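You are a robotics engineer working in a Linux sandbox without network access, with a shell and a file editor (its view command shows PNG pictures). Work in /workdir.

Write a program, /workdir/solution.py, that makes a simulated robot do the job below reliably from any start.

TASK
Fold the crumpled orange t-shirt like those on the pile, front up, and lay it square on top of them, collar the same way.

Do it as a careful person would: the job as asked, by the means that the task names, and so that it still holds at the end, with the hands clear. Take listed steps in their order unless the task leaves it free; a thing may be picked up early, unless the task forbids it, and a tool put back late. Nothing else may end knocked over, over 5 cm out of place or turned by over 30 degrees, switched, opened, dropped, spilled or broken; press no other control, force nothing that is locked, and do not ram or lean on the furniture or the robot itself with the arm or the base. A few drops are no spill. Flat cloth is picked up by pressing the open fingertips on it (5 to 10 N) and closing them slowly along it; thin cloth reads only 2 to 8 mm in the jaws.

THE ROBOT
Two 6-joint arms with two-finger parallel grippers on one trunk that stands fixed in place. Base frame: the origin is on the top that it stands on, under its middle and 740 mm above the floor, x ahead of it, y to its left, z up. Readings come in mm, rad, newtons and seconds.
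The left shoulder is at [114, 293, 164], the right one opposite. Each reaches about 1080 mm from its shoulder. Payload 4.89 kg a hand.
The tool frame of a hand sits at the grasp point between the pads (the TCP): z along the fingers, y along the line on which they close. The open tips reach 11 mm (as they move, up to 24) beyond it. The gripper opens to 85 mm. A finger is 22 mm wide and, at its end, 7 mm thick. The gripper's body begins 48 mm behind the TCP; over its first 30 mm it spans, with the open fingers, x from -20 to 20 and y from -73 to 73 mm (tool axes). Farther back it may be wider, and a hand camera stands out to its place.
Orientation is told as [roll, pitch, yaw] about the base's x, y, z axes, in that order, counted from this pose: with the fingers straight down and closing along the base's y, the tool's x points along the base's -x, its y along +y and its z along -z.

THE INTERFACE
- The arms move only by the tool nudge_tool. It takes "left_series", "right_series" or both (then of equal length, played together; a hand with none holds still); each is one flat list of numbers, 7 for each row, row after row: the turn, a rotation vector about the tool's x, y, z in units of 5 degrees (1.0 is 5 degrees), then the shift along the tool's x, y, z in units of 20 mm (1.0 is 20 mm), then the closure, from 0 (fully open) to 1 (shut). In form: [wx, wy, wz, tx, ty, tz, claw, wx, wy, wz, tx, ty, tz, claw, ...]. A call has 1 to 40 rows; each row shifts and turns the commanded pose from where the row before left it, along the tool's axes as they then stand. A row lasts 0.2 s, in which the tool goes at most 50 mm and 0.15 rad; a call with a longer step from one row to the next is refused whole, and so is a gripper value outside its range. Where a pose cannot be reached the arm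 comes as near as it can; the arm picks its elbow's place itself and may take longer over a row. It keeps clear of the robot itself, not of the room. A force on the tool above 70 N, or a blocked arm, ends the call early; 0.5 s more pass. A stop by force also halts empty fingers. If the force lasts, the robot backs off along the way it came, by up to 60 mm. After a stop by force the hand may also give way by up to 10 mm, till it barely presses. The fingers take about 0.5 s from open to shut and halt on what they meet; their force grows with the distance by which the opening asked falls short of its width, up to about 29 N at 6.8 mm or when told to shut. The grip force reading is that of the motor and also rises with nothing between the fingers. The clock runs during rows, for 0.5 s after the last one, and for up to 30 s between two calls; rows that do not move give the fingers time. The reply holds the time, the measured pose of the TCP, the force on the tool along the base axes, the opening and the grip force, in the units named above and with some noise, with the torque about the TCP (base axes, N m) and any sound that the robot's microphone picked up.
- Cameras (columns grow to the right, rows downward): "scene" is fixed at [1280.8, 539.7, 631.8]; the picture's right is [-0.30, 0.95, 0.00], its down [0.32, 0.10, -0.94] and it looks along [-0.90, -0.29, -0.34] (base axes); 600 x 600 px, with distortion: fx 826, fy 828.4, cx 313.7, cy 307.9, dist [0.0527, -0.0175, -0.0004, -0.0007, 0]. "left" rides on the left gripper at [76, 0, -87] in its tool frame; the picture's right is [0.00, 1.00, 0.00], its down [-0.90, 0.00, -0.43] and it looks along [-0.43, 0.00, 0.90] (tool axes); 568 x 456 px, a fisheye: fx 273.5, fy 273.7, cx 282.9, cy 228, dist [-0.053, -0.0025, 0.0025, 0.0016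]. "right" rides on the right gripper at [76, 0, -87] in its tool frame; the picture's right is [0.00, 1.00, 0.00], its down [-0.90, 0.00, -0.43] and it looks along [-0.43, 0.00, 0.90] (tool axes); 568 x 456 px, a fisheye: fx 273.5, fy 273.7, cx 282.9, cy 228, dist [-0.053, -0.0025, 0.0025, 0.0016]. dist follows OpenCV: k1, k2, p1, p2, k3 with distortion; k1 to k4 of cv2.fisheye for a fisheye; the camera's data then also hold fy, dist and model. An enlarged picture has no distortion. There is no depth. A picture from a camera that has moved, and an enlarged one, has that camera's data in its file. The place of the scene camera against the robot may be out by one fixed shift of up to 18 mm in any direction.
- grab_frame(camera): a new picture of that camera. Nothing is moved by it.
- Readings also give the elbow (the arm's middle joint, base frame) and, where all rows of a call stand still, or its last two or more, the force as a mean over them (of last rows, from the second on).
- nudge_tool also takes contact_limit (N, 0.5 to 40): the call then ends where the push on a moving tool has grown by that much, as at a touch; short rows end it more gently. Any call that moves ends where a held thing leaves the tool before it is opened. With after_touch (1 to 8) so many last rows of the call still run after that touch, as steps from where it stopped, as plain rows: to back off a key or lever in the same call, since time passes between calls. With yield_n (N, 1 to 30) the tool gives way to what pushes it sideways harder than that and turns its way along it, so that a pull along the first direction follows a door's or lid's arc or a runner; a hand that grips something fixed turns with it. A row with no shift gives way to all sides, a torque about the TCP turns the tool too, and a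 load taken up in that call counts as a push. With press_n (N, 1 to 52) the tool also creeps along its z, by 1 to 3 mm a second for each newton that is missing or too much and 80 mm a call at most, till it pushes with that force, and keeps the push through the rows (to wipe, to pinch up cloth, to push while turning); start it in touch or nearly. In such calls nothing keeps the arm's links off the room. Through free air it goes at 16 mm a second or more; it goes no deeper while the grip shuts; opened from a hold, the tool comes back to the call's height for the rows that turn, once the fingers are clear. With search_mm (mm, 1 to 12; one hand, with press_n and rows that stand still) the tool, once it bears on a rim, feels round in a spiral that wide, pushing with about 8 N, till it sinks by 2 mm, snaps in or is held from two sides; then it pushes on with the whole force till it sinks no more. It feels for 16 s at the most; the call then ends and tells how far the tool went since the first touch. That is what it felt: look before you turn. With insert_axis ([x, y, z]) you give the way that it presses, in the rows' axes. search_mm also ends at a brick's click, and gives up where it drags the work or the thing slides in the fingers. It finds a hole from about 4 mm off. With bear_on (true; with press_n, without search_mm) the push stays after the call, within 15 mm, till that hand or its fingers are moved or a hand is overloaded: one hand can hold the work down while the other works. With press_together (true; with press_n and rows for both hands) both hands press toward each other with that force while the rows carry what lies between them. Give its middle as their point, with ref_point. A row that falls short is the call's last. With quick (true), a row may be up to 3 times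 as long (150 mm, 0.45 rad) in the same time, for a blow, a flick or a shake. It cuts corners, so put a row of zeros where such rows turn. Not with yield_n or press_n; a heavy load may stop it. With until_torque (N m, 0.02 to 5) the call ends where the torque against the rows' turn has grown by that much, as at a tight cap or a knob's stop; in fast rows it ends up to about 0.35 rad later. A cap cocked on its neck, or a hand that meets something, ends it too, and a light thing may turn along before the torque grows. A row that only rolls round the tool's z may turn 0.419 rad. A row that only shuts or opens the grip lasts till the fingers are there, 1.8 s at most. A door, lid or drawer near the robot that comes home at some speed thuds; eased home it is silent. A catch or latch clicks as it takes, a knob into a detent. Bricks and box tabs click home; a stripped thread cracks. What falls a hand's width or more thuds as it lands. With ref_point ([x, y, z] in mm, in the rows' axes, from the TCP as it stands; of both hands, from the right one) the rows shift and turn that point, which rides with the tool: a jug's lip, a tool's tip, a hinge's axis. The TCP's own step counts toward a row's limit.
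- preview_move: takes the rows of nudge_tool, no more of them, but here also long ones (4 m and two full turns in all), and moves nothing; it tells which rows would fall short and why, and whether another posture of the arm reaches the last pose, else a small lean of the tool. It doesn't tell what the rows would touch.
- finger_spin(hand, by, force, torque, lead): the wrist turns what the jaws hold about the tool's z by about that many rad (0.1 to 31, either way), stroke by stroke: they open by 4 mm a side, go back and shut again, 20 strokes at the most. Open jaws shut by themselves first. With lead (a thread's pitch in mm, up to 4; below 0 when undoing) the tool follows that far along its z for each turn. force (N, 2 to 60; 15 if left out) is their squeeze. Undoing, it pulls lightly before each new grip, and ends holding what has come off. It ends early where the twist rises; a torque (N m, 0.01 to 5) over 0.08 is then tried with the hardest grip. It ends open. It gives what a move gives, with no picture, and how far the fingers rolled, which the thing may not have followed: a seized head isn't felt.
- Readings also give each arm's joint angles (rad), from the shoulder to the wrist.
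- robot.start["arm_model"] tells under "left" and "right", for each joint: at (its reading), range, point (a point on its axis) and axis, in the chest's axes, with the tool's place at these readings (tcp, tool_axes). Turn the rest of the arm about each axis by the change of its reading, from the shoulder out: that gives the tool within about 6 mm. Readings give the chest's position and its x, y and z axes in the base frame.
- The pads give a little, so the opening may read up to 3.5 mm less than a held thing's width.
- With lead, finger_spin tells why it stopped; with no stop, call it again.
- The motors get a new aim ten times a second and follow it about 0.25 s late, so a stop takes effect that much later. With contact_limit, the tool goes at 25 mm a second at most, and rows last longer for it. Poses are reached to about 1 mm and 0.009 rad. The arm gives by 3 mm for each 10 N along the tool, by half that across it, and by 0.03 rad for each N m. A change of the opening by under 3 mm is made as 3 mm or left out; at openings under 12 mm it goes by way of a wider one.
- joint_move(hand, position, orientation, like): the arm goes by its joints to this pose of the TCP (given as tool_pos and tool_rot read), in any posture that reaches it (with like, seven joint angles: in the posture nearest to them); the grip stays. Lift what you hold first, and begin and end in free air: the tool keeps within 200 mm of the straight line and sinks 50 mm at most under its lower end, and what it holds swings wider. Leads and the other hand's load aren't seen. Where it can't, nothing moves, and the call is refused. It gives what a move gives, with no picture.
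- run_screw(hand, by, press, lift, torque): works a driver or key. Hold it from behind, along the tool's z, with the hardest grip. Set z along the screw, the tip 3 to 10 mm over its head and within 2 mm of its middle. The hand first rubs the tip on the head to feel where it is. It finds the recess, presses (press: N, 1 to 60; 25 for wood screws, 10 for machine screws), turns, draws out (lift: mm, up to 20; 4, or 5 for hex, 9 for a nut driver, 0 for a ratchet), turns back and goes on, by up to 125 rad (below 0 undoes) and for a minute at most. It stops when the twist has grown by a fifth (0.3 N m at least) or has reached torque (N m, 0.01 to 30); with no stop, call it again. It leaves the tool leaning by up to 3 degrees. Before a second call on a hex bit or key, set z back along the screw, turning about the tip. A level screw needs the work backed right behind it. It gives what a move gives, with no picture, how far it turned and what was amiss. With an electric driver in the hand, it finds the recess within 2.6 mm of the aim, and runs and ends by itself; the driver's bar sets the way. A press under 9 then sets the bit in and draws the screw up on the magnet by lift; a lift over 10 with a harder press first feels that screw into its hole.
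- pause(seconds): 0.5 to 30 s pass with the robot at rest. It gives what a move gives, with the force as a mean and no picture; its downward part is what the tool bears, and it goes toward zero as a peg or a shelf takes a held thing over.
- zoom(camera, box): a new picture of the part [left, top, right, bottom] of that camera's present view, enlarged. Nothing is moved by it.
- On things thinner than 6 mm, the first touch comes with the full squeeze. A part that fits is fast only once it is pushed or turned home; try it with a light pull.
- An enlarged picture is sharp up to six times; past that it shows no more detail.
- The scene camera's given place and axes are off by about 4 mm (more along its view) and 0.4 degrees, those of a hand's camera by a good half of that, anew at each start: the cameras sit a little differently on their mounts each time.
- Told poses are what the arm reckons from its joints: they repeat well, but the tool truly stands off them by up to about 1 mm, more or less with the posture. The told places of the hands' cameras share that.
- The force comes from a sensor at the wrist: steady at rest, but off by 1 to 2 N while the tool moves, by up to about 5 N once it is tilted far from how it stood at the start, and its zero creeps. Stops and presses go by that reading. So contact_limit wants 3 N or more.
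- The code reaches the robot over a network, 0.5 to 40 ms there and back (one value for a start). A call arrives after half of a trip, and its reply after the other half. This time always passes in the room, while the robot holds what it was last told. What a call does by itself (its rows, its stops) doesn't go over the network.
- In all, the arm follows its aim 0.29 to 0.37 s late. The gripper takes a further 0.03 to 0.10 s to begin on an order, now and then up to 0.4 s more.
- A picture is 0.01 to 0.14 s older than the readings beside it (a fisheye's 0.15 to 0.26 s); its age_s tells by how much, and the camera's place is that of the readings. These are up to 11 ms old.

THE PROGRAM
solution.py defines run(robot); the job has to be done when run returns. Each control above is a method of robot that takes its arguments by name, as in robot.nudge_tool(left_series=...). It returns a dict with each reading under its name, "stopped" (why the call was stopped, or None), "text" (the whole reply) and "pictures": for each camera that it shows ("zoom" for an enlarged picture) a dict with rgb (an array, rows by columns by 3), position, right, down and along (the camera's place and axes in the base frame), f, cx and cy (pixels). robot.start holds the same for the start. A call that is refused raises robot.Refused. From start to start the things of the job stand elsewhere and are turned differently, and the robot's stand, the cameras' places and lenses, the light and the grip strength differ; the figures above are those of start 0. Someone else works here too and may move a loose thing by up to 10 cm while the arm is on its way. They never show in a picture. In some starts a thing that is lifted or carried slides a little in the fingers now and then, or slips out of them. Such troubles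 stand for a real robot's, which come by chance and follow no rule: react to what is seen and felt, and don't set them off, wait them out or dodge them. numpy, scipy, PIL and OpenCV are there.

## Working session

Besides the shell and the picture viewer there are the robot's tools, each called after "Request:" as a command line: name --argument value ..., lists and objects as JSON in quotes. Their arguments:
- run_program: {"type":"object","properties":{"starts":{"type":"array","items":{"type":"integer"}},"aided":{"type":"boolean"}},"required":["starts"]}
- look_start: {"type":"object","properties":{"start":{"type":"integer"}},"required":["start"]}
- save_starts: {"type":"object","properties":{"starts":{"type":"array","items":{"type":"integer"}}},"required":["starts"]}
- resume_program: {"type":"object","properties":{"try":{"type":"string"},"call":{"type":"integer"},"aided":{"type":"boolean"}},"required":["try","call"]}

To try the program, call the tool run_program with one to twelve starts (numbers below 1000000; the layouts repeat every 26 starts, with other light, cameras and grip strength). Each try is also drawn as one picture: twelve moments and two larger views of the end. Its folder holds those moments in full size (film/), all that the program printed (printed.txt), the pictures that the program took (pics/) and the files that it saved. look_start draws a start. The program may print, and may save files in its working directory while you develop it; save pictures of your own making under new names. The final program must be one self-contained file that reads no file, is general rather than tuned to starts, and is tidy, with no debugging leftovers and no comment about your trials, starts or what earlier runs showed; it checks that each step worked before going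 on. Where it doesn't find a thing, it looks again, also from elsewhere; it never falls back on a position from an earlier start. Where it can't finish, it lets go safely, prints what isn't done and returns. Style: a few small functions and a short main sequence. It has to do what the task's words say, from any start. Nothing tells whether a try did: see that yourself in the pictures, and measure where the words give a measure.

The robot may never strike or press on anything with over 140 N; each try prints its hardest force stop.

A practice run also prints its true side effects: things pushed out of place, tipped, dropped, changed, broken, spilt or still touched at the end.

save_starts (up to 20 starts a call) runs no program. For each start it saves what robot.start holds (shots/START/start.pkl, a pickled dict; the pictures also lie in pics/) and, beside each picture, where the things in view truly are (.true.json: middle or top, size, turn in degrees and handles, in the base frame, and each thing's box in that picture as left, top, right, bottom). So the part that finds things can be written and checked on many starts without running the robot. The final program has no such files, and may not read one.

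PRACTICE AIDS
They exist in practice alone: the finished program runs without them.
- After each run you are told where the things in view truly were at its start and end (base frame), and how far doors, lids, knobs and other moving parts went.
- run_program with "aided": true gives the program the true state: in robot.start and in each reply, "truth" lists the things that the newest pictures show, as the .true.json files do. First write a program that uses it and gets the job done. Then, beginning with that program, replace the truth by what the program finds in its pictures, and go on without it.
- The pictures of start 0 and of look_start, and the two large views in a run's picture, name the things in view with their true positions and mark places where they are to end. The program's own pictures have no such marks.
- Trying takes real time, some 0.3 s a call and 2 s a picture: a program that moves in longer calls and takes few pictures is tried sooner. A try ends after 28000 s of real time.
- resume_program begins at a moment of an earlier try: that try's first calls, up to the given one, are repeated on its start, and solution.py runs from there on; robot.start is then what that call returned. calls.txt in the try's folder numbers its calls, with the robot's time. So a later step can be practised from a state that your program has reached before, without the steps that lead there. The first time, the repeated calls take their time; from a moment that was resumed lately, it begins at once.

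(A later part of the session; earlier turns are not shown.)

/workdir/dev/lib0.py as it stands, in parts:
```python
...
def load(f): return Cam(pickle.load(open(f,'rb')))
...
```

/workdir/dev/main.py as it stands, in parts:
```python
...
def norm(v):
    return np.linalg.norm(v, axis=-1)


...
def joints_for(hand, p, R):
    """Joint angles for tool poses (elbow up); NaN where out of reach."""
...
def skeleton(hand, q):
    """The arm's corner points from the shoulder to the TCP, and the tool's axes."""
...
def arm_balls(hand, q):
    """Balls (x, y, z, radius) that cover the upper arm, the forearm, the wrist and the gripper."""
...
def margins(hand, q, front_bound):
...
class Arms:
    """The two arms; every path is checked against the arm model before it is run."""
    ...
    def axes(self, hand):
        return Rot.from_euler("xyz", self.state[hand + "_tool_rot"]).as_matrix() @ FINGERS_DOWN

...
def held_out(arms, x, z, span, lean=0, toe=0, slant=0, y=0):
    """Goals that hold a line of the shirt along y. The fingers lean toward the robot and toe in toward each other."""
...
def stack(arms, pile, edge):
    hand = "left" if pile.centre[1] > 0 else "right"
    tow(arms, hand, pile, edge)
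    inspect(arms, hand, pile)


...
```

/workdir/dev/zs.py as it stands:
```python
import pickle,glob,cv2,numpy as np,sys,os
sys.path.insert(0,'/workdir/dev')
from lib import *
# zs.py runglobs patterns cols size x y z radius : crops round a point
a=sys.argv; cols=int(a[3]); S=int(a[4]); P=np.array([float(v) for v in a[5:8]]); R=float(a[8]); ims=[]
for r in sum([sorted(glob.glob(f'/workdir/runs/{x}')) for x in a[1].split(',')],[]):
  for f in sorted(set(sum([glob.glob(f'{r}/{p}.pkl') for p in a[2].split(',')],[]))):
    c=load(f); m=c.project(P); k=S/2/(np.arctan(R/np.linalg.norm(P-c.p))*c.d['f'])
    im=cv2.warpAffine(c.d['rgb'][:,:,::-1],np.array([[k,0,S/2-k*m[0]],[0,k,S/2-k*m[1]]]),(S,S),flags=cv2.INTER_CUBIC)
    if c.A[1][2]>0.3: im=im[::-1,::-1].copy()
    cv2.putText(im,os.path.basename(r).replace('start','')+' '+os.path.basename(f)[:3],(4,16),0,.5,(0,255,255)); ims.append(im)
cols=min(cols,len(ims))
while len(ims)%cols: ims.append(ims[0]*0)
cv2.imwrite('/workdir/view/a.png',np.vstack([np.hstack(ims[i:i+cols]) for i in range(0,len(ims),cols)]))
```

View /workdir/view/a.png

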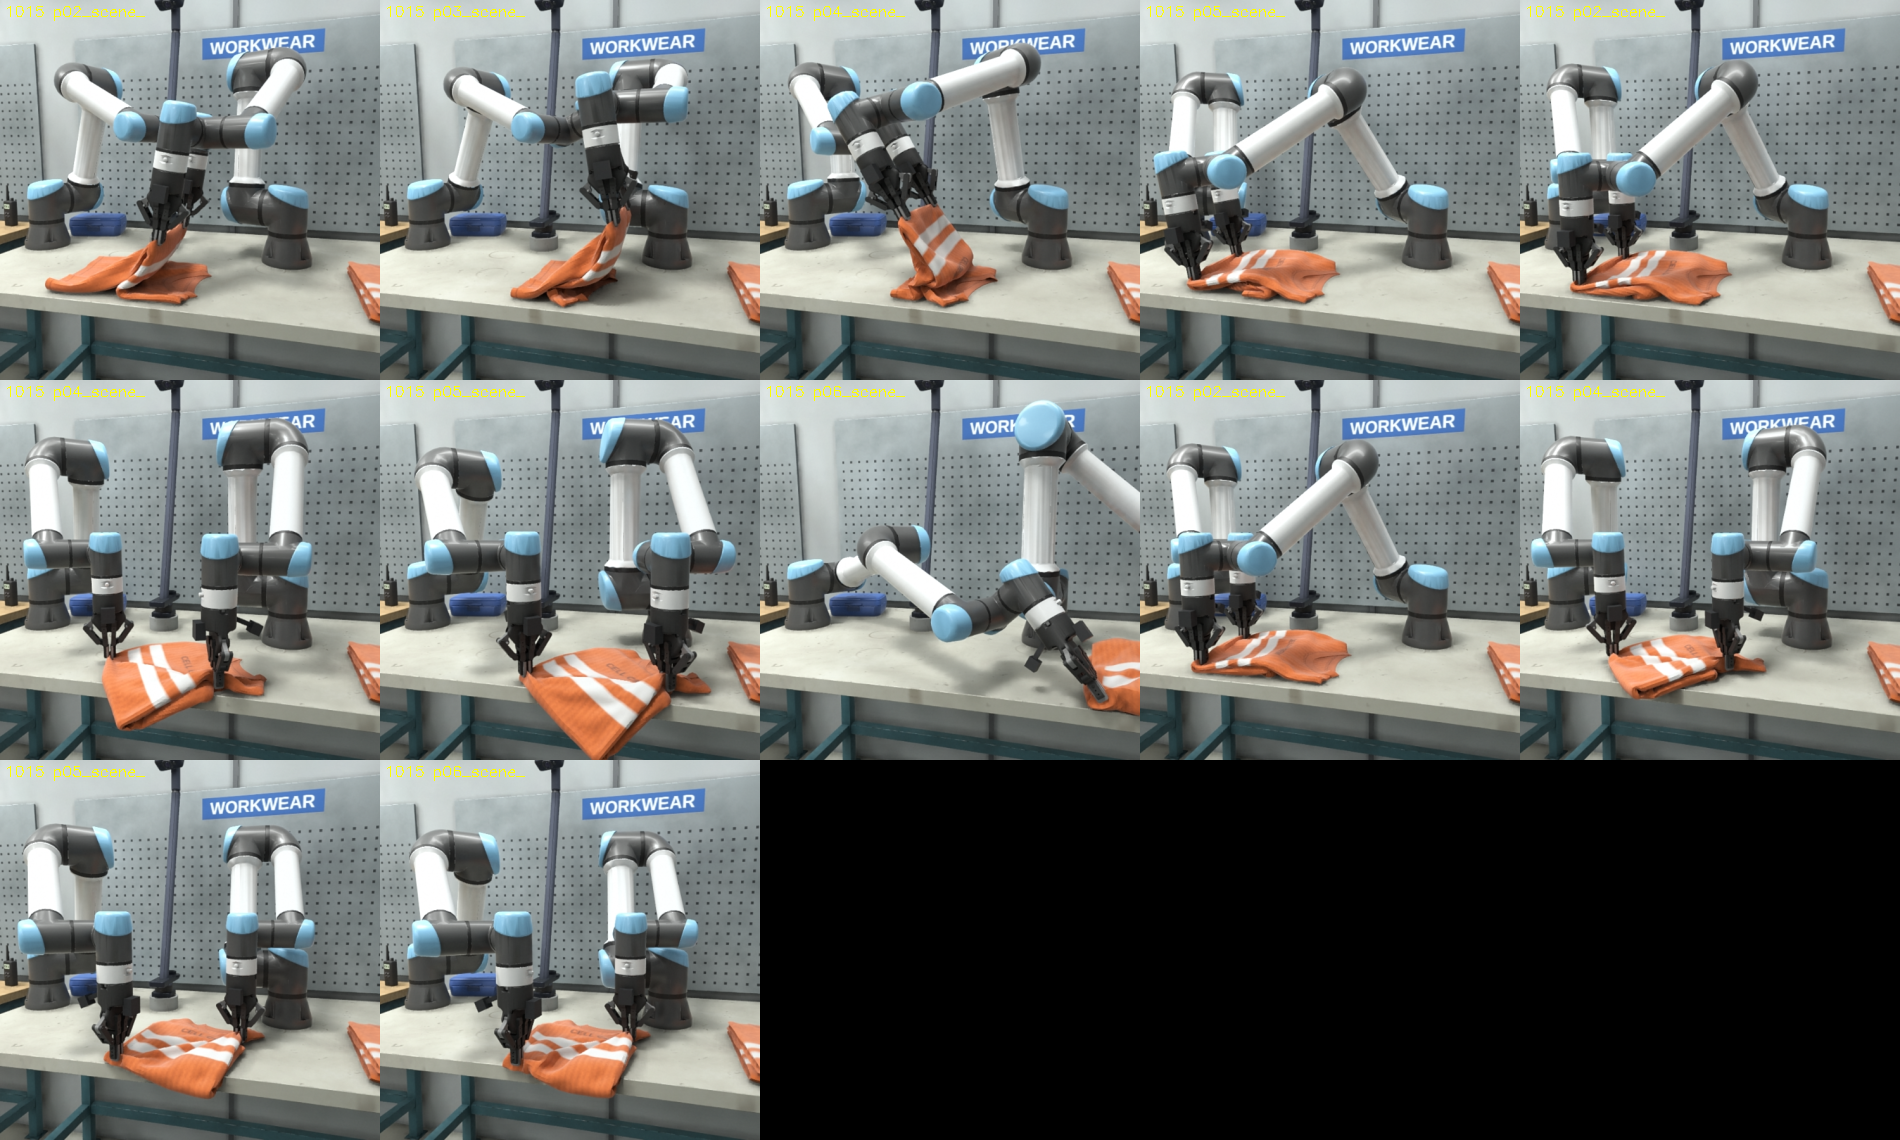

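```bash
cd /workdir; cat > dev/sur.py <<'E'
"""single-sheet surrogate of the packet; batch of variants"""
import numpy as np, cv2
from scipy.spatial.transform import Rotation as Rot, Slerp
NU,NV,L,W=19,15,362.,283.
G=9810.
def turn(ax,d): return Rot.from_rotvec(np.array(ax,float)*np.radians(d))
def rest_shape():
    u,v=np.meshgrid(np.linspace(-L/2,L/2,NU),np.linspace(-W/2,W/2,NV),indexing='ij')
    cut=np.interp(abs(v),[0,40,77,100,141],[19,15,0,18,33])
    return np.stack([u-cut*np.clip(u/(L/2),0,1),v,0*u])     # u toward collar
X0=rest_shape()
class Case:
    def __init__(s,name,centre,bearing,grip,keys,ridge='v',c=50,mu=(0.35,0.7),edge=465,pile=(263,724),gather=1,z0=0,more=()):
        s.__dict__.update(locals())
def box(P,c,h,r):
    q=abs(P-c)-h+r; o=np.maximum(q,0); n=np.sqrt((o*o).sum(0))+1e-6
    inside=n<1e-4; o[2]+=inside; 
    return n-r+np.minimum(q.max(0),0), o*np.sign(P-c)/np.where(inside,1,n)
def simulate(cases,T,snaps=(),dt=7e-4):
    B=len(cases); f=np.float32
    X=np.stack([(turn([0,0,1],c.bearing).as_matrix()@X0.reshape(3,-1)).reshape(X0.shape)+np.array([*c.centre,c.z0+8])[:,None,None] for c in cases],-1).astype(f)
    V=X*0; h=20.1
    mass=np.interp(X0[0],[-181,85,110,181],[1,1,.55,.5])[...,None].astype(f)
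    kb=(np.array([G*c.c**3/h**4 for c in cases])*mass).astype(f)
    ku=kb.copy(); kv=kb.copy(); ku[:,[0,-1]]*=4; kv[0]*=8
    S=[((slice(1,None),slice(None)),(slice(None,-1),slice(None)),4e5),((slice(None),slice(1,None)),(slice(None),slice(None,-1)),4e5),
       ((slice(1,None),slice(1,None)),(slice(None,-1),slice(None,-1)),.6e5),((slice(1,None),slice(None,-1)),(slice(None,-1),slice(1,None)),.6e5)]
    A=(slice(None),); S=[(A+a,A+b,(k*np.minimum(mass[a],mass[b])).astype(f),np.linalg.norm(X0[A+a]-X0[A+b],axis=0)[...,None].astype(f)) for a,b,k in S]
    N=int(T/dt); ts=np.arange(N)*dt; grips=[]
    for b,c in enumerate(cases):
      for grip,ridge,keys in [(c.grip,c.ridge,c.keys),*c.more]:
        i,j=np.unravel_index(np.hypot(X0[0]-grip[0],X0[1]-grip[1]).argmin(),(NU,NV))
        idx=[(i+d,j) if ridge=='v' else (i,j+d) for d in(-1,0,1)]
        idx+=[(a,b_+e) if ridge=='v' else (a+e,b_) for a,b_ in idx[1:2] for e in(-1,1)]
        idx=np.array([(a,b_) for a,b_ in idx if 0<=a<NU and 0<=b_<NV])
        kt=[k[0] for k in keys]; tt=np.clip(ts,kt[0],kt[-1])
        R=Slerp(kt,Rot.concatenate([k[2] for k in keys]))(tt).as_matrix()
        from scipy.ndimage import gaussian_filter1d
        p=np.stack([gaussian_filter1d(np.interp(tt,kt,[k[1][a] for k in keys]),.07/dt) for a in range(3)],1)
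        flat=X0[:,idx[:,0],idx[:,1]].T-[*grip,0]; mid=X0[:,i,j]-[*grip,0]; a=0 if ridge=='v' else 1
        pin=flat.copy(); off=flat[:,a]-mid[a]; on=abs(off)<8; pin[:,a]=mid[a]+off*(1-.75*c.gather); pin[on,2]=16*c.gather
        g=np.clip((ts-kt[0])/.3,0,1)[:,None,None]; loc=flat*(1-g)+pin*g
        grips.append((b,idx,p[:,None]+np.einsum('tij,tkj->tki',R,loc),(ts>=kt[0])&(ts<=kt[-1])))
    GI=np.concatenate([np.ravel_multi_index((g[1][:,0],g[1][:,1],np.full(len(g[1]),g[0])),(NU,NV,B)) for g in grips])
    GP=np.concatenate([g[2] for g in grips],1).astype(f); GA=np.concatenate([np.repeat(g[3][:,None],len(g[1]),1) for g in grips],1)
    col=lambda rows: np.array(rows,f).T[:,None,None,:]
    boxes=[(col([[c.edge-1000,0,-500] for c in cases]),col([[1008,2000,508]]*B),10,np.array([c.mu[0] for c in cases],f)),
           (col([[*c.pile,-100] for c in cases]),col([[186,149,147]]*B),20,np.array([c.mu[1] for c in cases],f))]
    out=[]; snaps=[int(t/dt) for t in snaps]
    for n in range(N):
        F=np.zeros_like(X); Y=X+V*f(1.5e-4)
        for a,b,k,l0 in S:
            d=Y[a]-Y[b]; d*=k*(1-l0/np.sqrt((d*d).sum(0))); F[a]-=d; F[b]+=d
        Y=X+V*f(1e-3)
        d=(Y[:,2:]-2*Y[:,1:-1]+Y[:,:-2])*ku[1:-1]; F[:,2:]-=d; F[:,:-2]-=d; F[:,1:-1]+=2*d
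        d=(Y[:,:,2:]-2*Y[:,:,1:-1]+Y[:,:,:-2])*kv[:,1:-1]; F[:,:,2:]-=d; F[:,:,:-2]-=d; F[:,:,1:-1]+=2*d
        d=(Y[:,1:,1:]-Y[:,1:,:-1]-Y[:,:-1,1:]+Y[:,:-1,:-1])*2*kb[1:,1:]; F[:,1:,1:]-=d; F[:,:-1,:-1]-=d; F[:,1:,:-1]+=d; F[:,:-1,1:]+=d
        V+=F/mass*f(dt); V[2]-=f(G*dt); V*=f(1-2.5*dt); P=X+V*f(dt)
        for c,hh,r,mu in boxes:
            d,nn=box(P,c,hh,r); pen=np.maximum(-d,0); P+=nn*pen
            t=P-X; t-=nn*(t*nn).sum(0); P-=t*np.minimum(1,mu*pen/(np.sqrt((t*t).sum(0))+1e-9))
        rx,ry=P[0]-60,P[1]-420; rr=np.sqrt(rx*rx+ry*ry); pen=np.maximum(75-rr,0)/rr; P[0]+=rx*pen; P[1]+=ry*pen
        P.reshape(3,-1)[:,GI[GA[n]]]=GP[n][GA[n]].T
        V=(P-X)/f(dt); X=P
        if n in snaps: out.append(X.copy())
    return out+[X]
def draw(X,c,az,el,S=300,centre=None,span=620):
    im=np.zeros((S,S,3),np.uint8)+90; az,el=np.radians([az,el])
    w=np.array([np.cos(az)*np.cos(el),np.sin(az)*np.cos(el),np.sin(el)]); r=np.array([-np.sin(az),np.cos(az),0]); u=np.cross(w,r)
    o=np.array([*c.pile,60]) if centre is None else centre
    px=lambda P:(np.stack([(P-o)@r,-(P-o)@u],-1)*S/span+S/2)
    poly=lambda P,col:cv2.fillPoly(im,[(px(np.array(P,float))*8).astype(np.int32)],col,cv2.LINE_8,3)
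    poly([(-200,-500,0),(c.edge,-500,0),(c.edge,1000,0),(-200,1000,0)],(190,190,190))
    poly([(60+75*np.cos(a),420+75*np.sin(a),0) for a in np.arange(0,6.3,.3)],(50,50,50))
    for z in range(0,48,4): poly([(c.pile[0]+a*180,c.pile[1]+b*141,z) for a,b in[(1,1),(1,-1),(-1,-1),(-1,1)]],(150+z*2,120,60))
    P=X.transpose(1,2,0); Q=np.stack([P[:-1,:-1],P[1:,:-1],P[1:,1:],P[:-1,1:]],2); nrm=np.cross(Q[:,:,2]-Q[:,:,0],Q[:,:,3]-Q[:,:,1]); nrm/=np.linalg.norm(nrm,axis=-1,keepdims=True)
    for k in np.argsort((Q.mean(2)@w).ravel()):
        i,j=divmod(k,NV-1); n=nrm[i,j]; col=np.array((240,240,240) if i in(3,6) else (60,130,255)) if n@w>0 else np.array((60,200,60))
        poly(Q[i,j],tuple(map(int,col*(.35+.65*abs(n@[.45,-.5,.74])))))
    return im
def errors(X,c):
    T=-X0[:2]+np.array(c.pile)[:,None,None]; d=np.linalg.norm(X[:2]-T,axis=0)
    return d.max(), X[2].max()-47
def sheet(cases,states,views,S=230):
    rows=[]
    for b,c in enumerate(cases):
        r=[draw(X[...,b],c,*views,S,centre=X[...,b].mean((1,2))) for X in states[:-1]]+[draw(states[-1][...,b],c,0,89,S,span=500)]
        cv2.putText(r[0],c.name,(2,12),0,.42,(0,255,255)); cv2.putText(r[-1],'err %.0f h %.0f'%errors(states[-1][...,b],c),(2,12),0,.42,(0,0,0)); rows.append(np.hstack(r))
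    return rows
def save(rows,cols=1):
    while len(rows)%cols: rows.append(rows[0]*0)
    cv2.imwrite('/workdir/view/s.png',np.vstack([np.hstack(rows[i:i+cols]) for i in range(0,len(rows),cols)]))
E
cat > /tmp/s1.py <<'E'
import sys,time; sys.path.insert(0,'/workdir/dev')
from sur import *
Z=lambda d:turn([0,0,1],d)
cases=[]
for c,mu in [(35,.7),(50,.7),(65,.7),(50,1.0),(50,.5)]:
    keys=[(0,(414,101,8),Z(90)),(.4,(414,101,10),Z(90)),(1.4,(442,283,10),Z(115)),(2.2,(422,425,11),Z(140)),(2.8,(405,492,38),Z(152)),(4,(340,677,61),Z(172)),(5.3,(207,838,60),Z(180)),(5.6,(207,838,51),Z(180))]
    cases.append(Case(f'015 c{c} mu{mu}',(300,39),90,(62,-114),keys,c=c,mu=(.35,mu)))
t=time.time(); st=simulate(cases,6.2,[1.4,2.2,2.8,4,5.3]); print(time.time()-t)
save(sheet(cases,st,(15,25)))
E
python /tmp/s1.py
```

```text
3.063915252685547/workdir/dev/sur.py:53: RuntimeWarning: overflow encountered in multiply
  d=Y[a]-Y[b]; d*=k*(1-l0/np.sqrt((d*d).sum(0))); F[a]-=d; F[b]+=d
/workdir/dev/sur.py:16: RuntimeWarning: overflow encountered in multiply
  q=abs(P-c)-h+r; o=np.maximum(q,0); n=np.sqrt((o*o).sum(0))+1e-6
/workdir/dev/sur.py:61: RuntimeWarning: overflow encountered in multiply
  t=P-X; t-=nn*(t*nn).sum(0); P-=t*np.minimum(1,mu*pen/(np.sqrt((t*t).sum(0))+1e-9))
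/workdir/dev/sur.py:62: RuntimeWarning: overflow encountered in multiply
  rx,ry=P[0]-60,P[1]-420; rr=np.sqrt(rx*rx+ry*ry); pen=np.maximum(75-rr,0)/rr; P[0]+=rx*pen; P[1]+=ry*pen
/workdir/dev/sur.py:56: RuntimeWarning: overflow encountered in subtract
  d=(Y[:,:,2:]-2*Y[:,:,1:-1]+Y[:,:,:-2])*kv[:,1:-1]; F[:,:,2:]-=d; F[:,:,:-2]-=d; F[:,:,1:-1]+=2*d
/workdir/dev/sur.py:56: RuntimeWarning: overflow encountered in add
  d=(Y[:,:,2:]-2*Y[:,:,1:-1]+Y[:,:,:-2])*kv[:,1:-1]; F[:,:,2:]-=d; F[:,:,:-2]-=d; F[:,:,1:-1]+=2*d
/workdir/dev/sur.py:57: RuntimeWarning: overflow encountered in subtract
  d=(Y[:,1:,1:]-Y[:,1:,:-1]-Y[:,:-1,1:]+Y[:,:-1,:-1])*2*kb[1:,1:]; F[:,1:,1:]-=d; F[:,:-1,:-1]-=d; F[:,1:,:-1]+=d; F[:,:-1,1:]+=d
/workdir/dev/sur.py:18: RuntimeWarning: invalid value encountered in divide
  return n-r+np.minimum(q.max(0),0), o*np.sign(P-c)/np.where(inside,1,n)
/workdir/dev/sur.py:72: RuntimeWarning: invalid value encountered in cast
  poly=lambda P,col:cv2.fillPoly(im,[(px(np.array(P,float))*8).astype(np.int32)],col,cv2.LINE_8,3)
Traceback (most recent call last):
  File "/tmp/s1.py", line 9, in <module>
    save(sheet(cases,st,(15,25)))
         ~~~~~^^^^^^^^^^^^^^^^^^
  File "/workdir/dev/sur.py", line 87, in sheet
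    r=[draw(X[...,b],c,*views,S,centre=X[...,b].mean((1,2))) for X in states[:-1]]+[draw(states[-1][...,b],c,0,89,S,span=500)]
       ~~~~^^^^^^^^^^^^^^^^^^^^^^^^^^^^^^^^^^^^^^^^^^^^^^^^^
  File "/workdir/dev/sur.py", line 79, in draw
    poly(Q[i,j],tuple(map(int,col*(.35+.65*abs(n@[.45,-.5,.74])))))
                ~~~~~^^^^^^^^^^^^^^^^^^^^^^^^^^^^^^^^^^^^^^^^^^^^^
ValueError: cannot convert float NaN to integer
```

View /workdir/view/s.png

```text
The path /workdir/view/s.png does not exist. Please provide a valid path.
```

```bash
cd /workdir; sed -i 's/dt=7e-4/dt=5e-4/; s/Y=X+V\*f(1e-3)/Y=X+V*f(3e-4)/' dev/sur.py; python /tmp/s1.py 2>&1 | tail -3
```

```text
4.145404815673828
```

View /workdir/view/s.png

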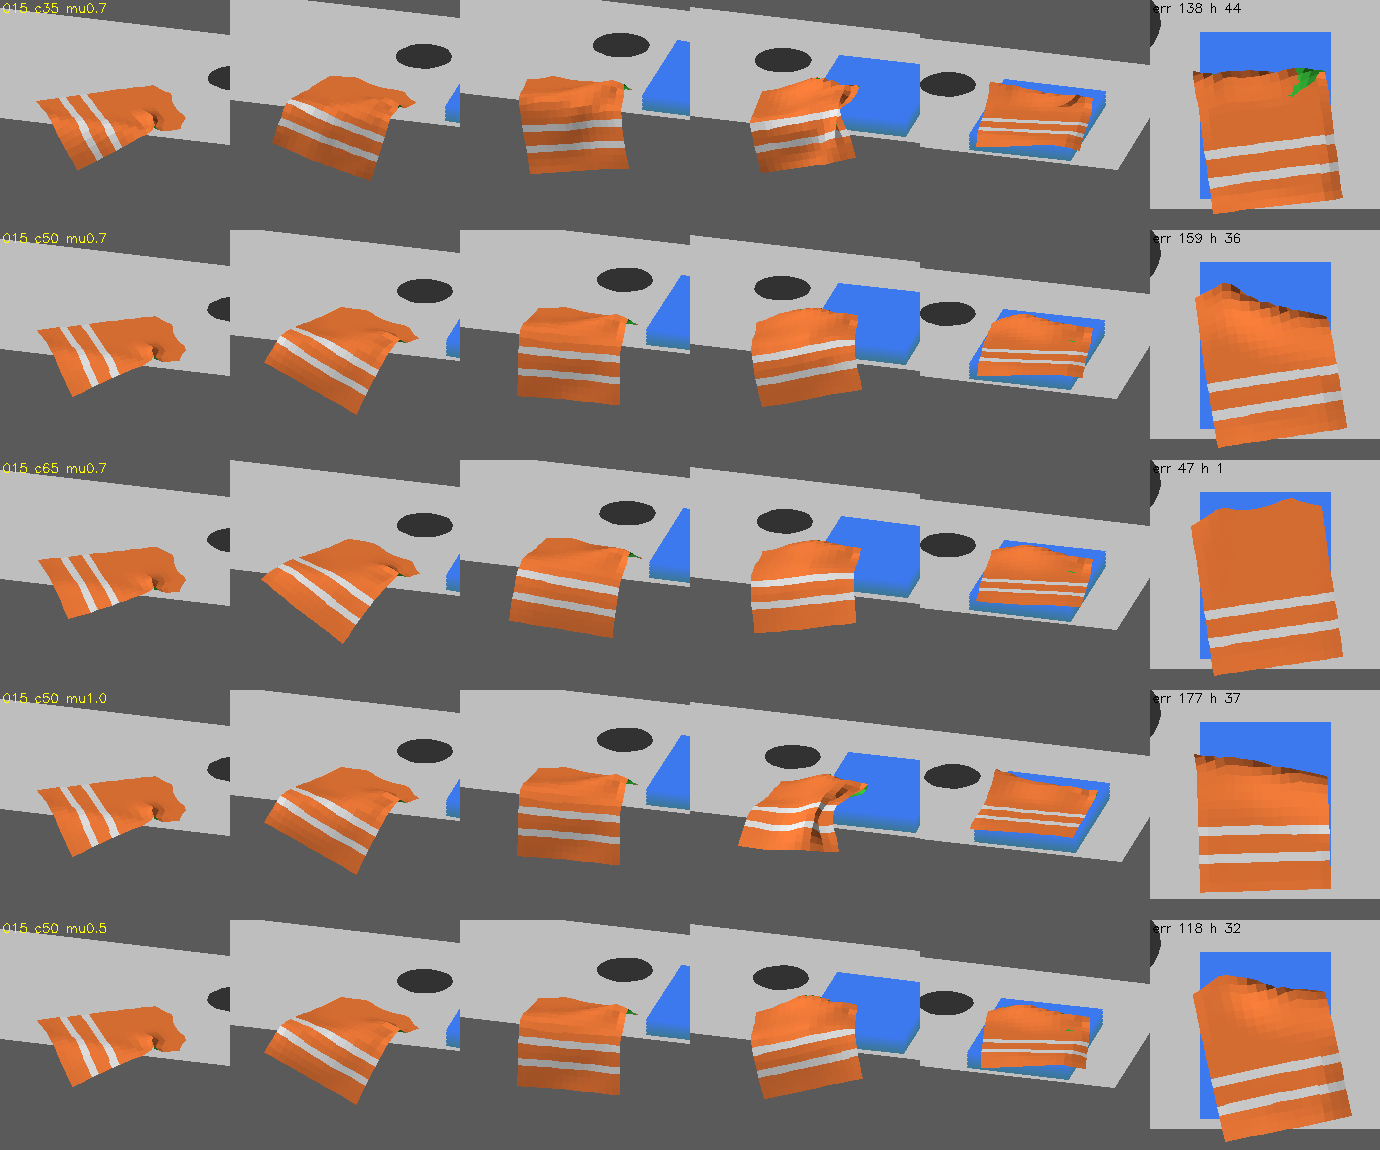

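```bash
cd /workdir; cat > /tmp/s2.py <<'E'
import sys,time; sys.path.insert(0,'/workdir/dev')
from sur import *
Z=lambda d:turn([0,0,1],d)
def carry(name,grip,lead,ridge,hang,end,c,mu=.8,drag=40,top=None,**k):
    """lead: direction in packet coordinates that points up when hanging"""
    lead=np.array([*lead,0.]); lead/=np.linalg.norm(lead); g=np.array([*grip,0.]); ln=g@lead-(X0.reshape(3,-1).T@lead).min()
    P=lambda d:turn(np.cross(lead,[0,0,1]),d); ez=np.array([0,0,1.])
    a=np.array([280,20,8])+Z(90).apply(g); b=np.array([263,724,47])+Z(180).apply(g); la,lb=Z(90).apply(lead),Z(180).apply(lead)
    keys=[(0,a,Z(90)),(.4,a+2*ez,Z(90)),(1.2,a+ln*(.6*ez-.3*la),Z(90)*P(hang*.6)),(2,a+ln*(1.3*ez-.5*la),Z(90)*P(hang)),
          (4,b+ln*(1.15*ez-lb)-drag*lb,Z(180)*P(hang)),(5,b+ln*(ez-lb)-drag*lb,Z(180)*P(hang)),(6,b+ln*(.7*ez-.45*lb)-drag*lb,Z(180)*P((hang+end)/2)),(7,b+ln*(.3*ez-.1*lb),Z(180)*P(end)),(7.5,b+20*ez,Z(180)*P(end)),(8,b+2*ez,Z(180))]
    return Case(f'{name} c{c}',(280,20),90,grip,keys,ridge,c=c,mu=(.35,mu),**k)
if __name__=='__main__':
    cases=[]
    for args in [('taco v 0/35',(85,0),(1,0),'v',0,35),('taco v 70/45',(85,0),(1,0),'v',70,45),('taco u 70/45',(85,0),(1,0),'u',70,45),('collar v',(140,0),(1,0),'v',70,30),
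                 ('fold v',(-160,0),(-1,0),'v',70,30),('side u',(-10,120),(0,1),'u',70,30),('side- u',(-10,-120),(0,-1),'u',70,45)]:
        for c in(38,52): cases.append(carry(*args,c))
    t=time.time(); st=simulate(cases,8.5,[5,6.3,7.2]); print(time.time()-t)
    save(sheet(cases,st,(-50,25),200),2)
E
python /tmp/s2.py
```

```text
8.551665782928467
```

View /workdir/view/s.png

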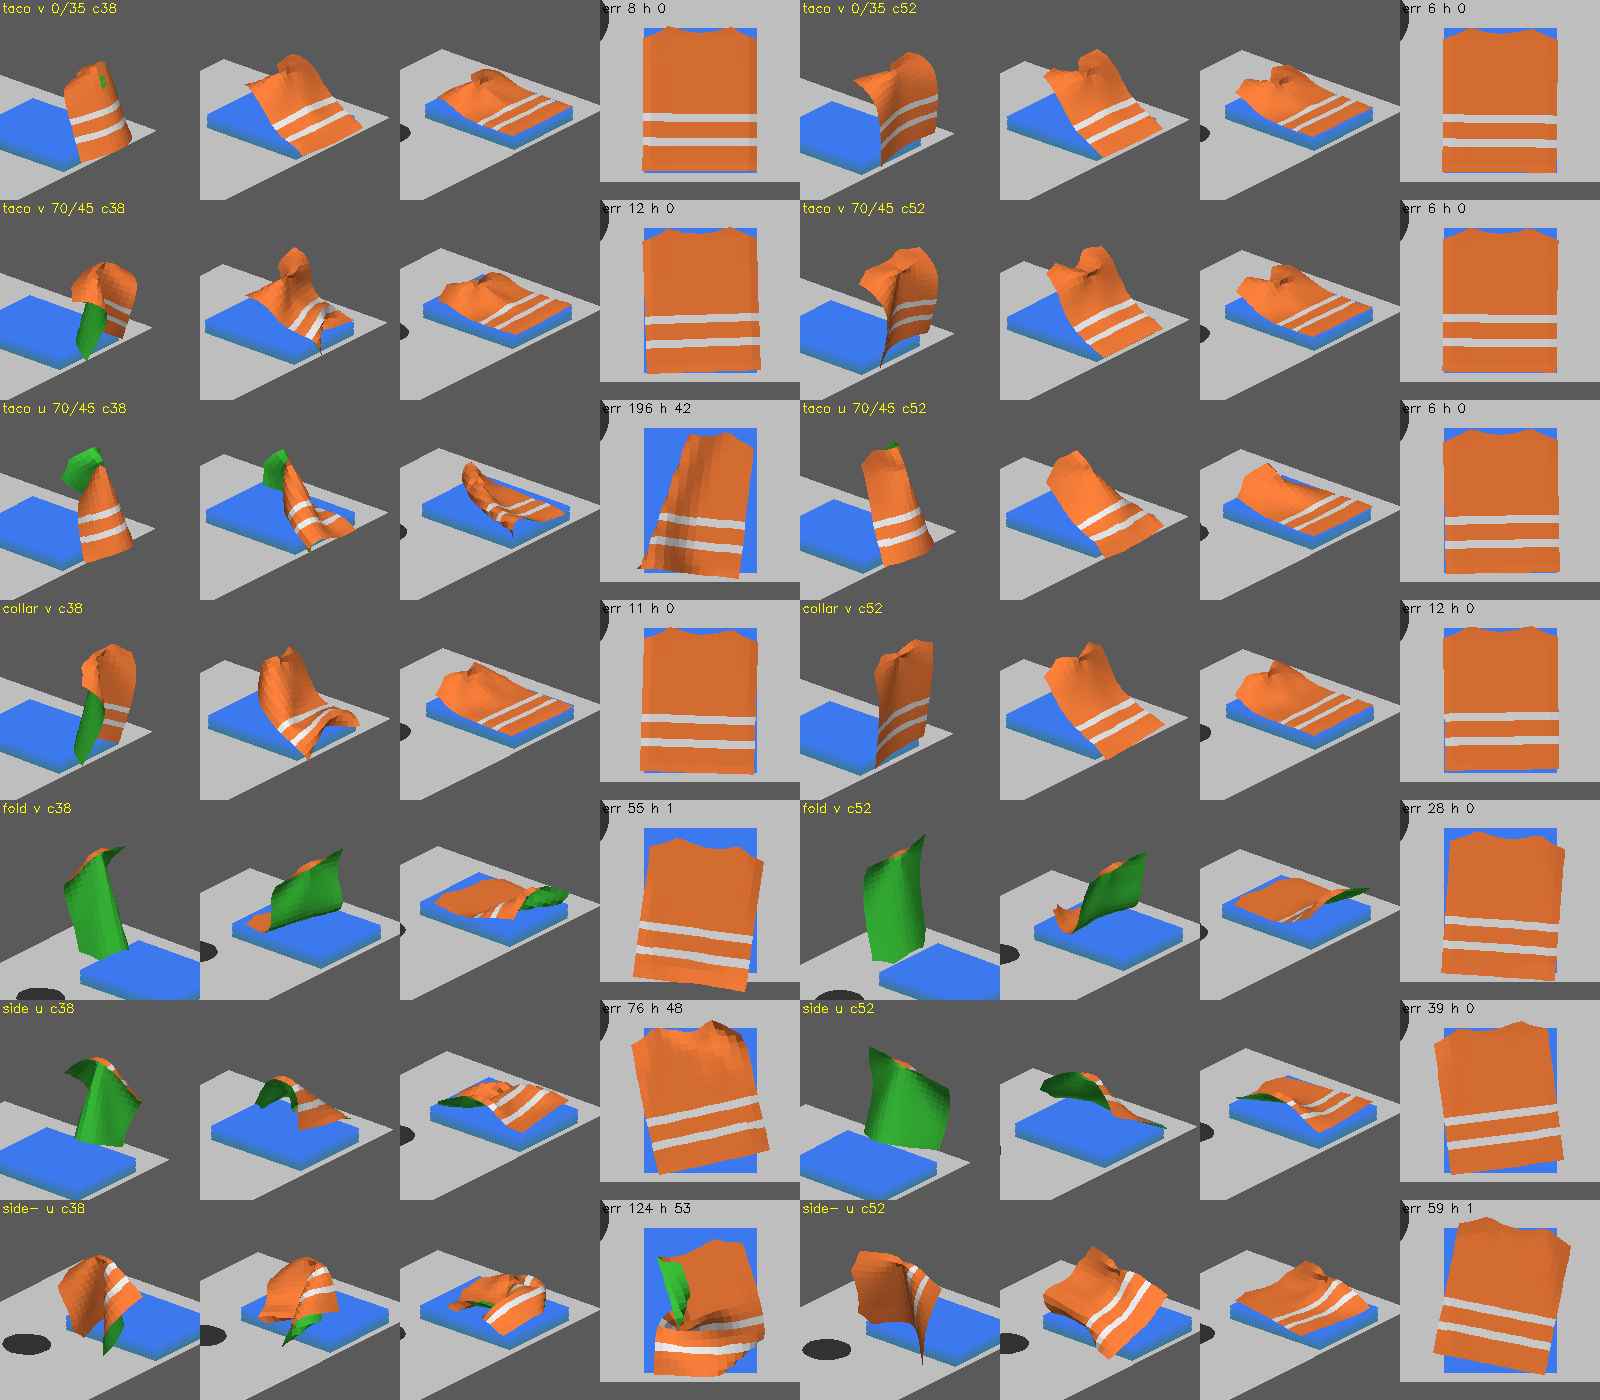

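```bash
cd /workdir; sed -i 's/ku\[:,\[0,-1\]\]\*=4; kv\[0\]\*=8/ku[:,[0,-1]]*=3; kv[0]*=4/' dev/sur.py; cat > /tmp/s3.py <<'E'
import sys,time,itertools; sys.path.insert(0,'/workdir/dev')
from sur import *
from multiprocessing import Pool
Z=lambda d:turn([0,0,1],d); P=lambda d:turn([0,-1,0],d); ez=np.array([0,0,1.])
PATHS={'arc40':[(1.15,1.0),(.6,.7),(.1,.3)],'arc0':[(1.0,1.0),(.45,.7),(.08,.3)],'high':[(1.3,1.0),(.9,.7),(.3,.62),(.07,.25)],'low':[(1.3,.95),(.95,.55),(.4,.35),(.08,.22)],'over':[(1.3,1.),(.9,.7),(.2,.62),(0,.3)]}
def carry(u,hang,end,path,c,mu,gather):
    g=np.array([u,0,0.]); ln=u+181
    a=np.array([280,20,8])+Z(90).apply(g); b=np.array([263,724,47])+Z(180).apply(g); la,lb=np.array([0,1,0]),np.array([-1,0,0]); pts=PATHS[path]
    keys=[(0,a,Z(90)),(.4,a+2*ez,Z(90)),(1.2,a+ln*(.6*ez-.15*la),Z(90)*P(hang*.6)),(2,a+ln*(1.3*ez-.4*la),Z(90)*P(hang)),(4,b+ln*(1.15*ez-pts[0][0]*lb),Z(180)*P(hang))]
    for t,(x,z),w in zip(np.linspace(4.8,7,len(pts)),pts,np.linspace(0,1,len(pts))): keys.append((t,b+ln*(z*ez-x*lb),Z(180)*P(hang+(end-hang)*w)))
    keys+=[(7.5,b+20*ez,Z(180)*P(end)),(8,b+2*ez,Z(180))]
    return Case(f'{u} {hang}/{end} {path} c{c} m{mu} g{gather}',(280,20),90,(u,0),keys,'v',c=c,mu=(.35,mu),gather=gather)
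ENS=[(28,.6,1),(28,1,.4),(35,1,1),(35,.7,.4),(45,1.1,.4),(45,.6,1)]
def job(a):
    cs=[carry(*a,*e) for e in ENS]; X=simulate(cs,8.4)[-1]
    return a,[int(errors(X[...,i],c)[0]) for i,c in enumerate(cs)]
if __name__=='__main__':
    J=[(85,h,e,p) for h,e in[(0,0),(0,40),(-25,40),(40,40),(0,70)] for p in PATHS]+[(u,0,40,p) for u in(45,65,105) for p in('arc40','high','low')]
    for r in Pool(2).imap(job,J): print(*r,flush=True)
E
time OMP_NUM_THREADS=1 python /tmp/s3.py
```

```text
(85, 0, 0, 'arc40') [133, 176, 46, 203, 114, 7]
(85, 0, 0, 'arc0') [82, 194, 32, 162, 94, 11]
(85, 0, 0, 'high') [96, 143, 25, 150, 96, 16]
(85, 0, 0, 'low') [176, 181, 34, 184, 99, 6]
(85, 0, 0, 'over') [112, 125, 47, 34, 13, 55]
(85, 0, 40, 'arc40') [138, 210, 119, 188, 5, 6]
(85, 0, 40, 'arc0') [71, 190, 65, 150, 32, 11]
(85, 0, 40, 'high') [139, 157, 42, 108, 67, 15]
(85, 0, 40, 'low') [135, 197, 52, 170, 47, 4]
(85, 0, 40, 'over') [129, 101, 75, 30, 47, 57]
(85, -25, 40, 'arc40') [139, 198, 49, 202, 5, 6]
(85, -25, 40, 'arc0') [92, 198, 106, 195, 3, 12]
(85, -25, 40, 'high') [126, 162, 35, 161, 4, 15]
(85, -25, 40, 'low') [80, 159, 46, 214, 6, 4]
(85, -25, 40, 'over') [84, 142, 51, 122, 18, 57]
(85, 40, 40, 'arc40') [105, 202, 107, 17, 5, 7]
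(85, 40, 40, 'arc0') [161, 153, 154, 17, 6, 16]
(85, 40, 40, 'high') [92, 125, 68, 86, 3, 16]
(85, 40, 40, 'low') [159, 177, 17, 120, 6, 4]
(85, 40, 40, 'over') [91, 102, 47, 61, 19, 58]
(85, 0, 70, 'arc40') [185, 201, 142, 174, 5, 7]
(85, 0, 70, 'arc0') [92, 180, 124, 146, 28, 12]
(85, 0, 70, 'high') [137, 153, 52, 11, 29, 16]
(85, 0, 70, 'low') [117, 190, 16, 161, 44, 3]
(85, 0, 70, 'over') [143, 133, 100, 26, 47, 58]
(45, 0, 40, 'arc40') [195, 187, 220, 200, 130, 77]
(45, 0, 40, 'high') [225, 194, 187, 139, 6, 9]
(45, 0, 40, 'low') [260, 260, 250, 271, 199, 134]
(65, 0, 40, 'arc40') [175, 228, 127, 114, 80, 6]
(65, 0, 40, 'high') [144, 167, 163, 116, 3, 12]
(65, 0, 40, 'low') [199, 250, 163, 179, 5, 5]
(105, 0, 40, 'arc40') [130, 193, 105, 202, 3, 8]
(105, 0, 40, 'high') [119, 160, 49, 148, 24, 19]
(105, 0, 40, 'low') [165, 159, 67, 213, 111, 5]
real	1m42.110s
user	3m19.957s
sys	0m0.253s
```

```bash
cd /workdir; cat > /tmp/s4.py <<'E'
import sys; sys.path.insert(0,'/tmp')
from s3 import *
cs=[carry(85,h,e,p,*en) for h,e,p in[(0,40,'high'),(0,70,'high'),(40,40,'arc40'),(40,40,'low'),(80,70,'high')] for en in[(35,1,1),(35,.7,.4)]]
st=simulate(cs,8.4,[4.7,5.9,6.8,7.3]); save(sheet(cs,st,(-60,25),180),2)
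E
python /tmp/s4.py
```

```text
(no output)
```

View /workdir/view/s.png

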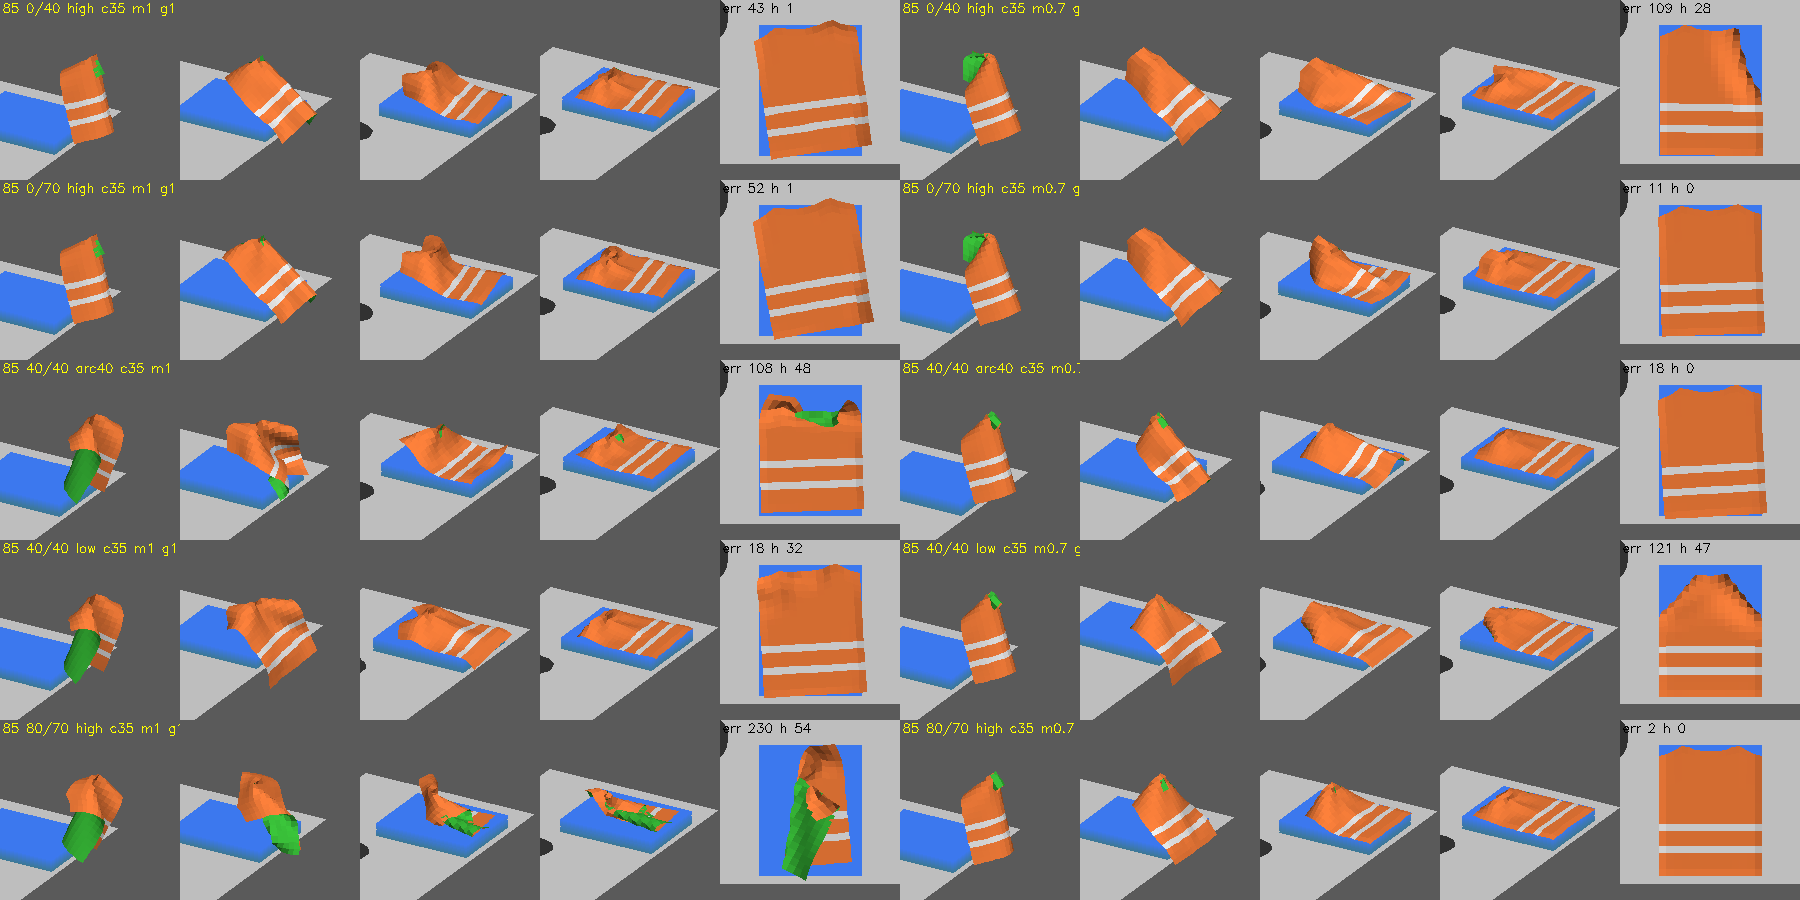

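```bash
cd /workdir; cat > /tmp/t6.py <<'E'
import sys,pickle; sys.path.insert(0,'/workdir/dev')
exec(open('/workdir/dev/main.py').read())
np.set_printoptions(suppress=True,precision=2,linewidth=200)
class R: start=pickle.load(open('/workdir/shots/0/start.pkl','rb'))
arms=Arms(R); arms.front_bound=900
for name,span,low in [('FAIL',566.5,184),('FAIL',639,150),('ok',626.6,150),('ok',600.7,184),('ok',615,183),('ok',588.7,150),('ok',601,150),('ok',617.6,184),('ok',606.5,150)]:
    g=held_out(arms,135,low,span,58,-15)['left']; q=joints_for('left',g.position,g.axes)
    P,_=skeleton('left',q)
    print(name,g.position,g.axes[:,2],q[0],{k:int(v[0]) for k,v in margins('left',q,900).items() if v[0]<100})
    up,fo,wr,gr=arm_balls('left',q); d=norm(gr[0][:,None,:3]-up[0][None,:,:3])-gr[0][:,None,3]-up[0][None,:,3]; print('    ',np.unravel_index(d.argmin(),d.shape), P[0,1], gr[0][8])
E
python /tmp/t6.py; grep -l preview runs/*/solution.py | head; grep -h -m2 "meet" runs/00[1-4]*/printed.txt | cut -c1-600 | head -4
```

```text
FAIL [135.   283.25 184.  ] [-0.82  0.26 -0.51] [ 0.22 -0.2   2.27  1.04  1.64 -1.45] {'table': 98, 'foot': 31, 'upper': 18, 'fore': 80}
     (np.int64(10), np.int64(3)) [ 29.47 285.42 164.  ] [239.89 339.14 249.54  32.  ]
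FAIL [135.  319.5 150. ] [-0.54  0.26 -0.8 ] [ 0.13 -0.57  2.45  1.26  1.76 -1.46] {'back': 3, 'table': 98, 'foot': 2, 'upper': 2, 'fore': 76}
     (np.int64(10), np.int64(2)) [ 41.45 283.25 164.  ] [204.16 375.39 252.54  32.  ]
ok [135.  313.3 150. ] [-0.51  0.39 -0.76] [ 0.3  -0.47  2.42  1.28  1.8  -1.32] {'back': 24, 'table': 98, 'foot': 6, 'upper': 18, 'fore': 66}
     (np.int64(10), np.int64(2)) [ 19.59 288.05 164.  ] [207.84 351.44 257.99  32.  ]
ok [135.   300.35 184.  ] [-0.78  0.39 -0.49] [ 0.28 -0.19  2.27  1.03  1.73 -1.42] {'table': 98, 'foot': 16, 'upper': 18, 'fore': 76}
     (np.int64(10), np.int64(2)) [ 22.32 287.24 164.  ] [245.46 338.49 253.03  32.  ]
ok [135.  307.5 183. ] [-0.51  0.39 -0.76] [ 0.32 -0.49  2.34  1.18  1.78 -1.3 ] {'back': 15, 'table': 98, 'foot': 11, 'upper': 21, 'fore': 66}
     (np.int64(10), np.int64(2)) [ 16.71 288.97 164.  ] [207.84 345.64 290.99  32.  ]
ok [135.   294.35 150.  ] [-0.78  0.39 -0.49] [ 0.29 -0.12  2.32  1.15  1.72 -1.41] {'table': 98, 'foot': 21, 'upper': 21, 'fore': 78}
     (np.int64(10), np.int64(2)) [ 19.89 287.96 164.  ] [245.46 332.49 219.03  32.  ]
ok [135.  300.5 150. ] [-0.78  0.39 -0.49] [ 0.28 -0.13  2.33  1.15  1.73 -1.42] {'table': 98, 'foot': 16, 'upper': 17, 'fore': 76}
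     (np.int64(10), np.int64(2)) [ 22.38 287.23 164.  ] [245.46 338.64 219.03  32.  ]
ok [135.  308.8 184. ] [-0.51  0.39 -0.76] [ 0.31 -0.49  2.34  1.17  1.78 -1.31] {'back': 14, 'table': 98, 'foot': 10, 'upper': 20, 'fore': 66}
     (np.int64(10), np.int64(2)) [ 17.35 288.76 164.  ] [207.84 346.94 291.99  32.  ]
ok [135.   303.25 150.  ] [-0.51  0.39 -0.76] [ 0.33 -0.44  2.41  1.29  1.77 -1.29] {'back': 31, 'table': 98, 'foot': 14, 'upper': 23, 'fore': 67}
     (np.int64(10), np.int64(2)) [ 14.66 289.66 164.  ] [207.84 341.39 257.99  32.  ]grep: runs/00[1-4]*/printed.txt: No such file or directory
```

```bash
cd /workdir; ls runs/011*/p*fold_half.pkl | sed 's/runs.011_start//' | tr '\n' ' '; ls runs/012*/*.pkl | tr '\n' ' '; python dev/zs.py '011_start1015,011_start1008,011_start14,011_start10' 'p*scene_fold_half,p*left_stack' 4 400 290 0 130 300; sed -n '/def fold_half/,/^def /p' runs/011_start1015/solution.py | head -30
```

```text
1/p27_left_fold_half.pkl 1/p28_right_fold_half.pkl 1/p29_scene_fold_half.pkl 1/p30_scene_fold_half.pkl 1/p31_scene_fold_half.pkl 1006/p27_left_fold_half.pkl 1006/p28_right_fold_half.pkl 1006/p29_scene_fold_half.pkl 1006/p30_scene_fold_half.pkl 1008/p27_left_fold_half.pkl 1008/p28_right_fold_half.pkl 1008/p29_scene_fold_half.pkl 1008/p30_scene_fold_half.pkl 1008/p31_scene_fold_half.pkl 1015/p27_left_fold_half.pkl 1015/p28_right_fold_half.pkl 1015/p29_scene_fold_half.pkl 1015/p30_scene_fold_half.pkl 1015/p31_scene_fold_half.pkl 14/p27_left_fold_half.pkl 14/p28_right_fold_half.pkl 14/p29_scene_fold_half.pkl 14/p30_scene_fold_half.pkl 14/p31_scene_fold_half.pkl 17/p27_left_fold_half.pkl 17/p28_right_fold_half.pkl 17/p29_scene_fold_half.pkl 17/p30_scene_fold_half.pkl 17/p31_scene_fold_half.pkl def fold_half(arms, length):
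    """Lifts the strip along the cross fold and lays it down again with the hem's part under it."""
    strip = find_shirt(arms, 15)
    shape = folded_shape(strip)
    up, out = -shape.collar, left_of(shape.collar)
    middle = shape.centre + up * (shape.length / 2 - length)
    pinch_line(arms, {"left": strip.end(middle, out) - 25 * out, "right": strip.end(middle, -out) + 25 * out}, -out)
    start = {hand: arms.pose(hand) for hand in HANDS}

    def shifted(ahead, z, lean=0):
        return {hand: Goal(at(pose.position[:2] + ahead * up, z), tilted(pose.axes, up, lean))
                for hand, pose in start.items()}

    height = K["h"]
    arms.move(Leg(shifted(20, 70), 30), Leg(shifted(height - 35, height, 10), 40))
    arms.move(Leg(shifted(2 * height - shape.length, 40, 35), 35))
    release(arms, HANDS)


def corners_of(shape):ls: cannot access 'runs/012*/*.pkl': No such file or directory
```

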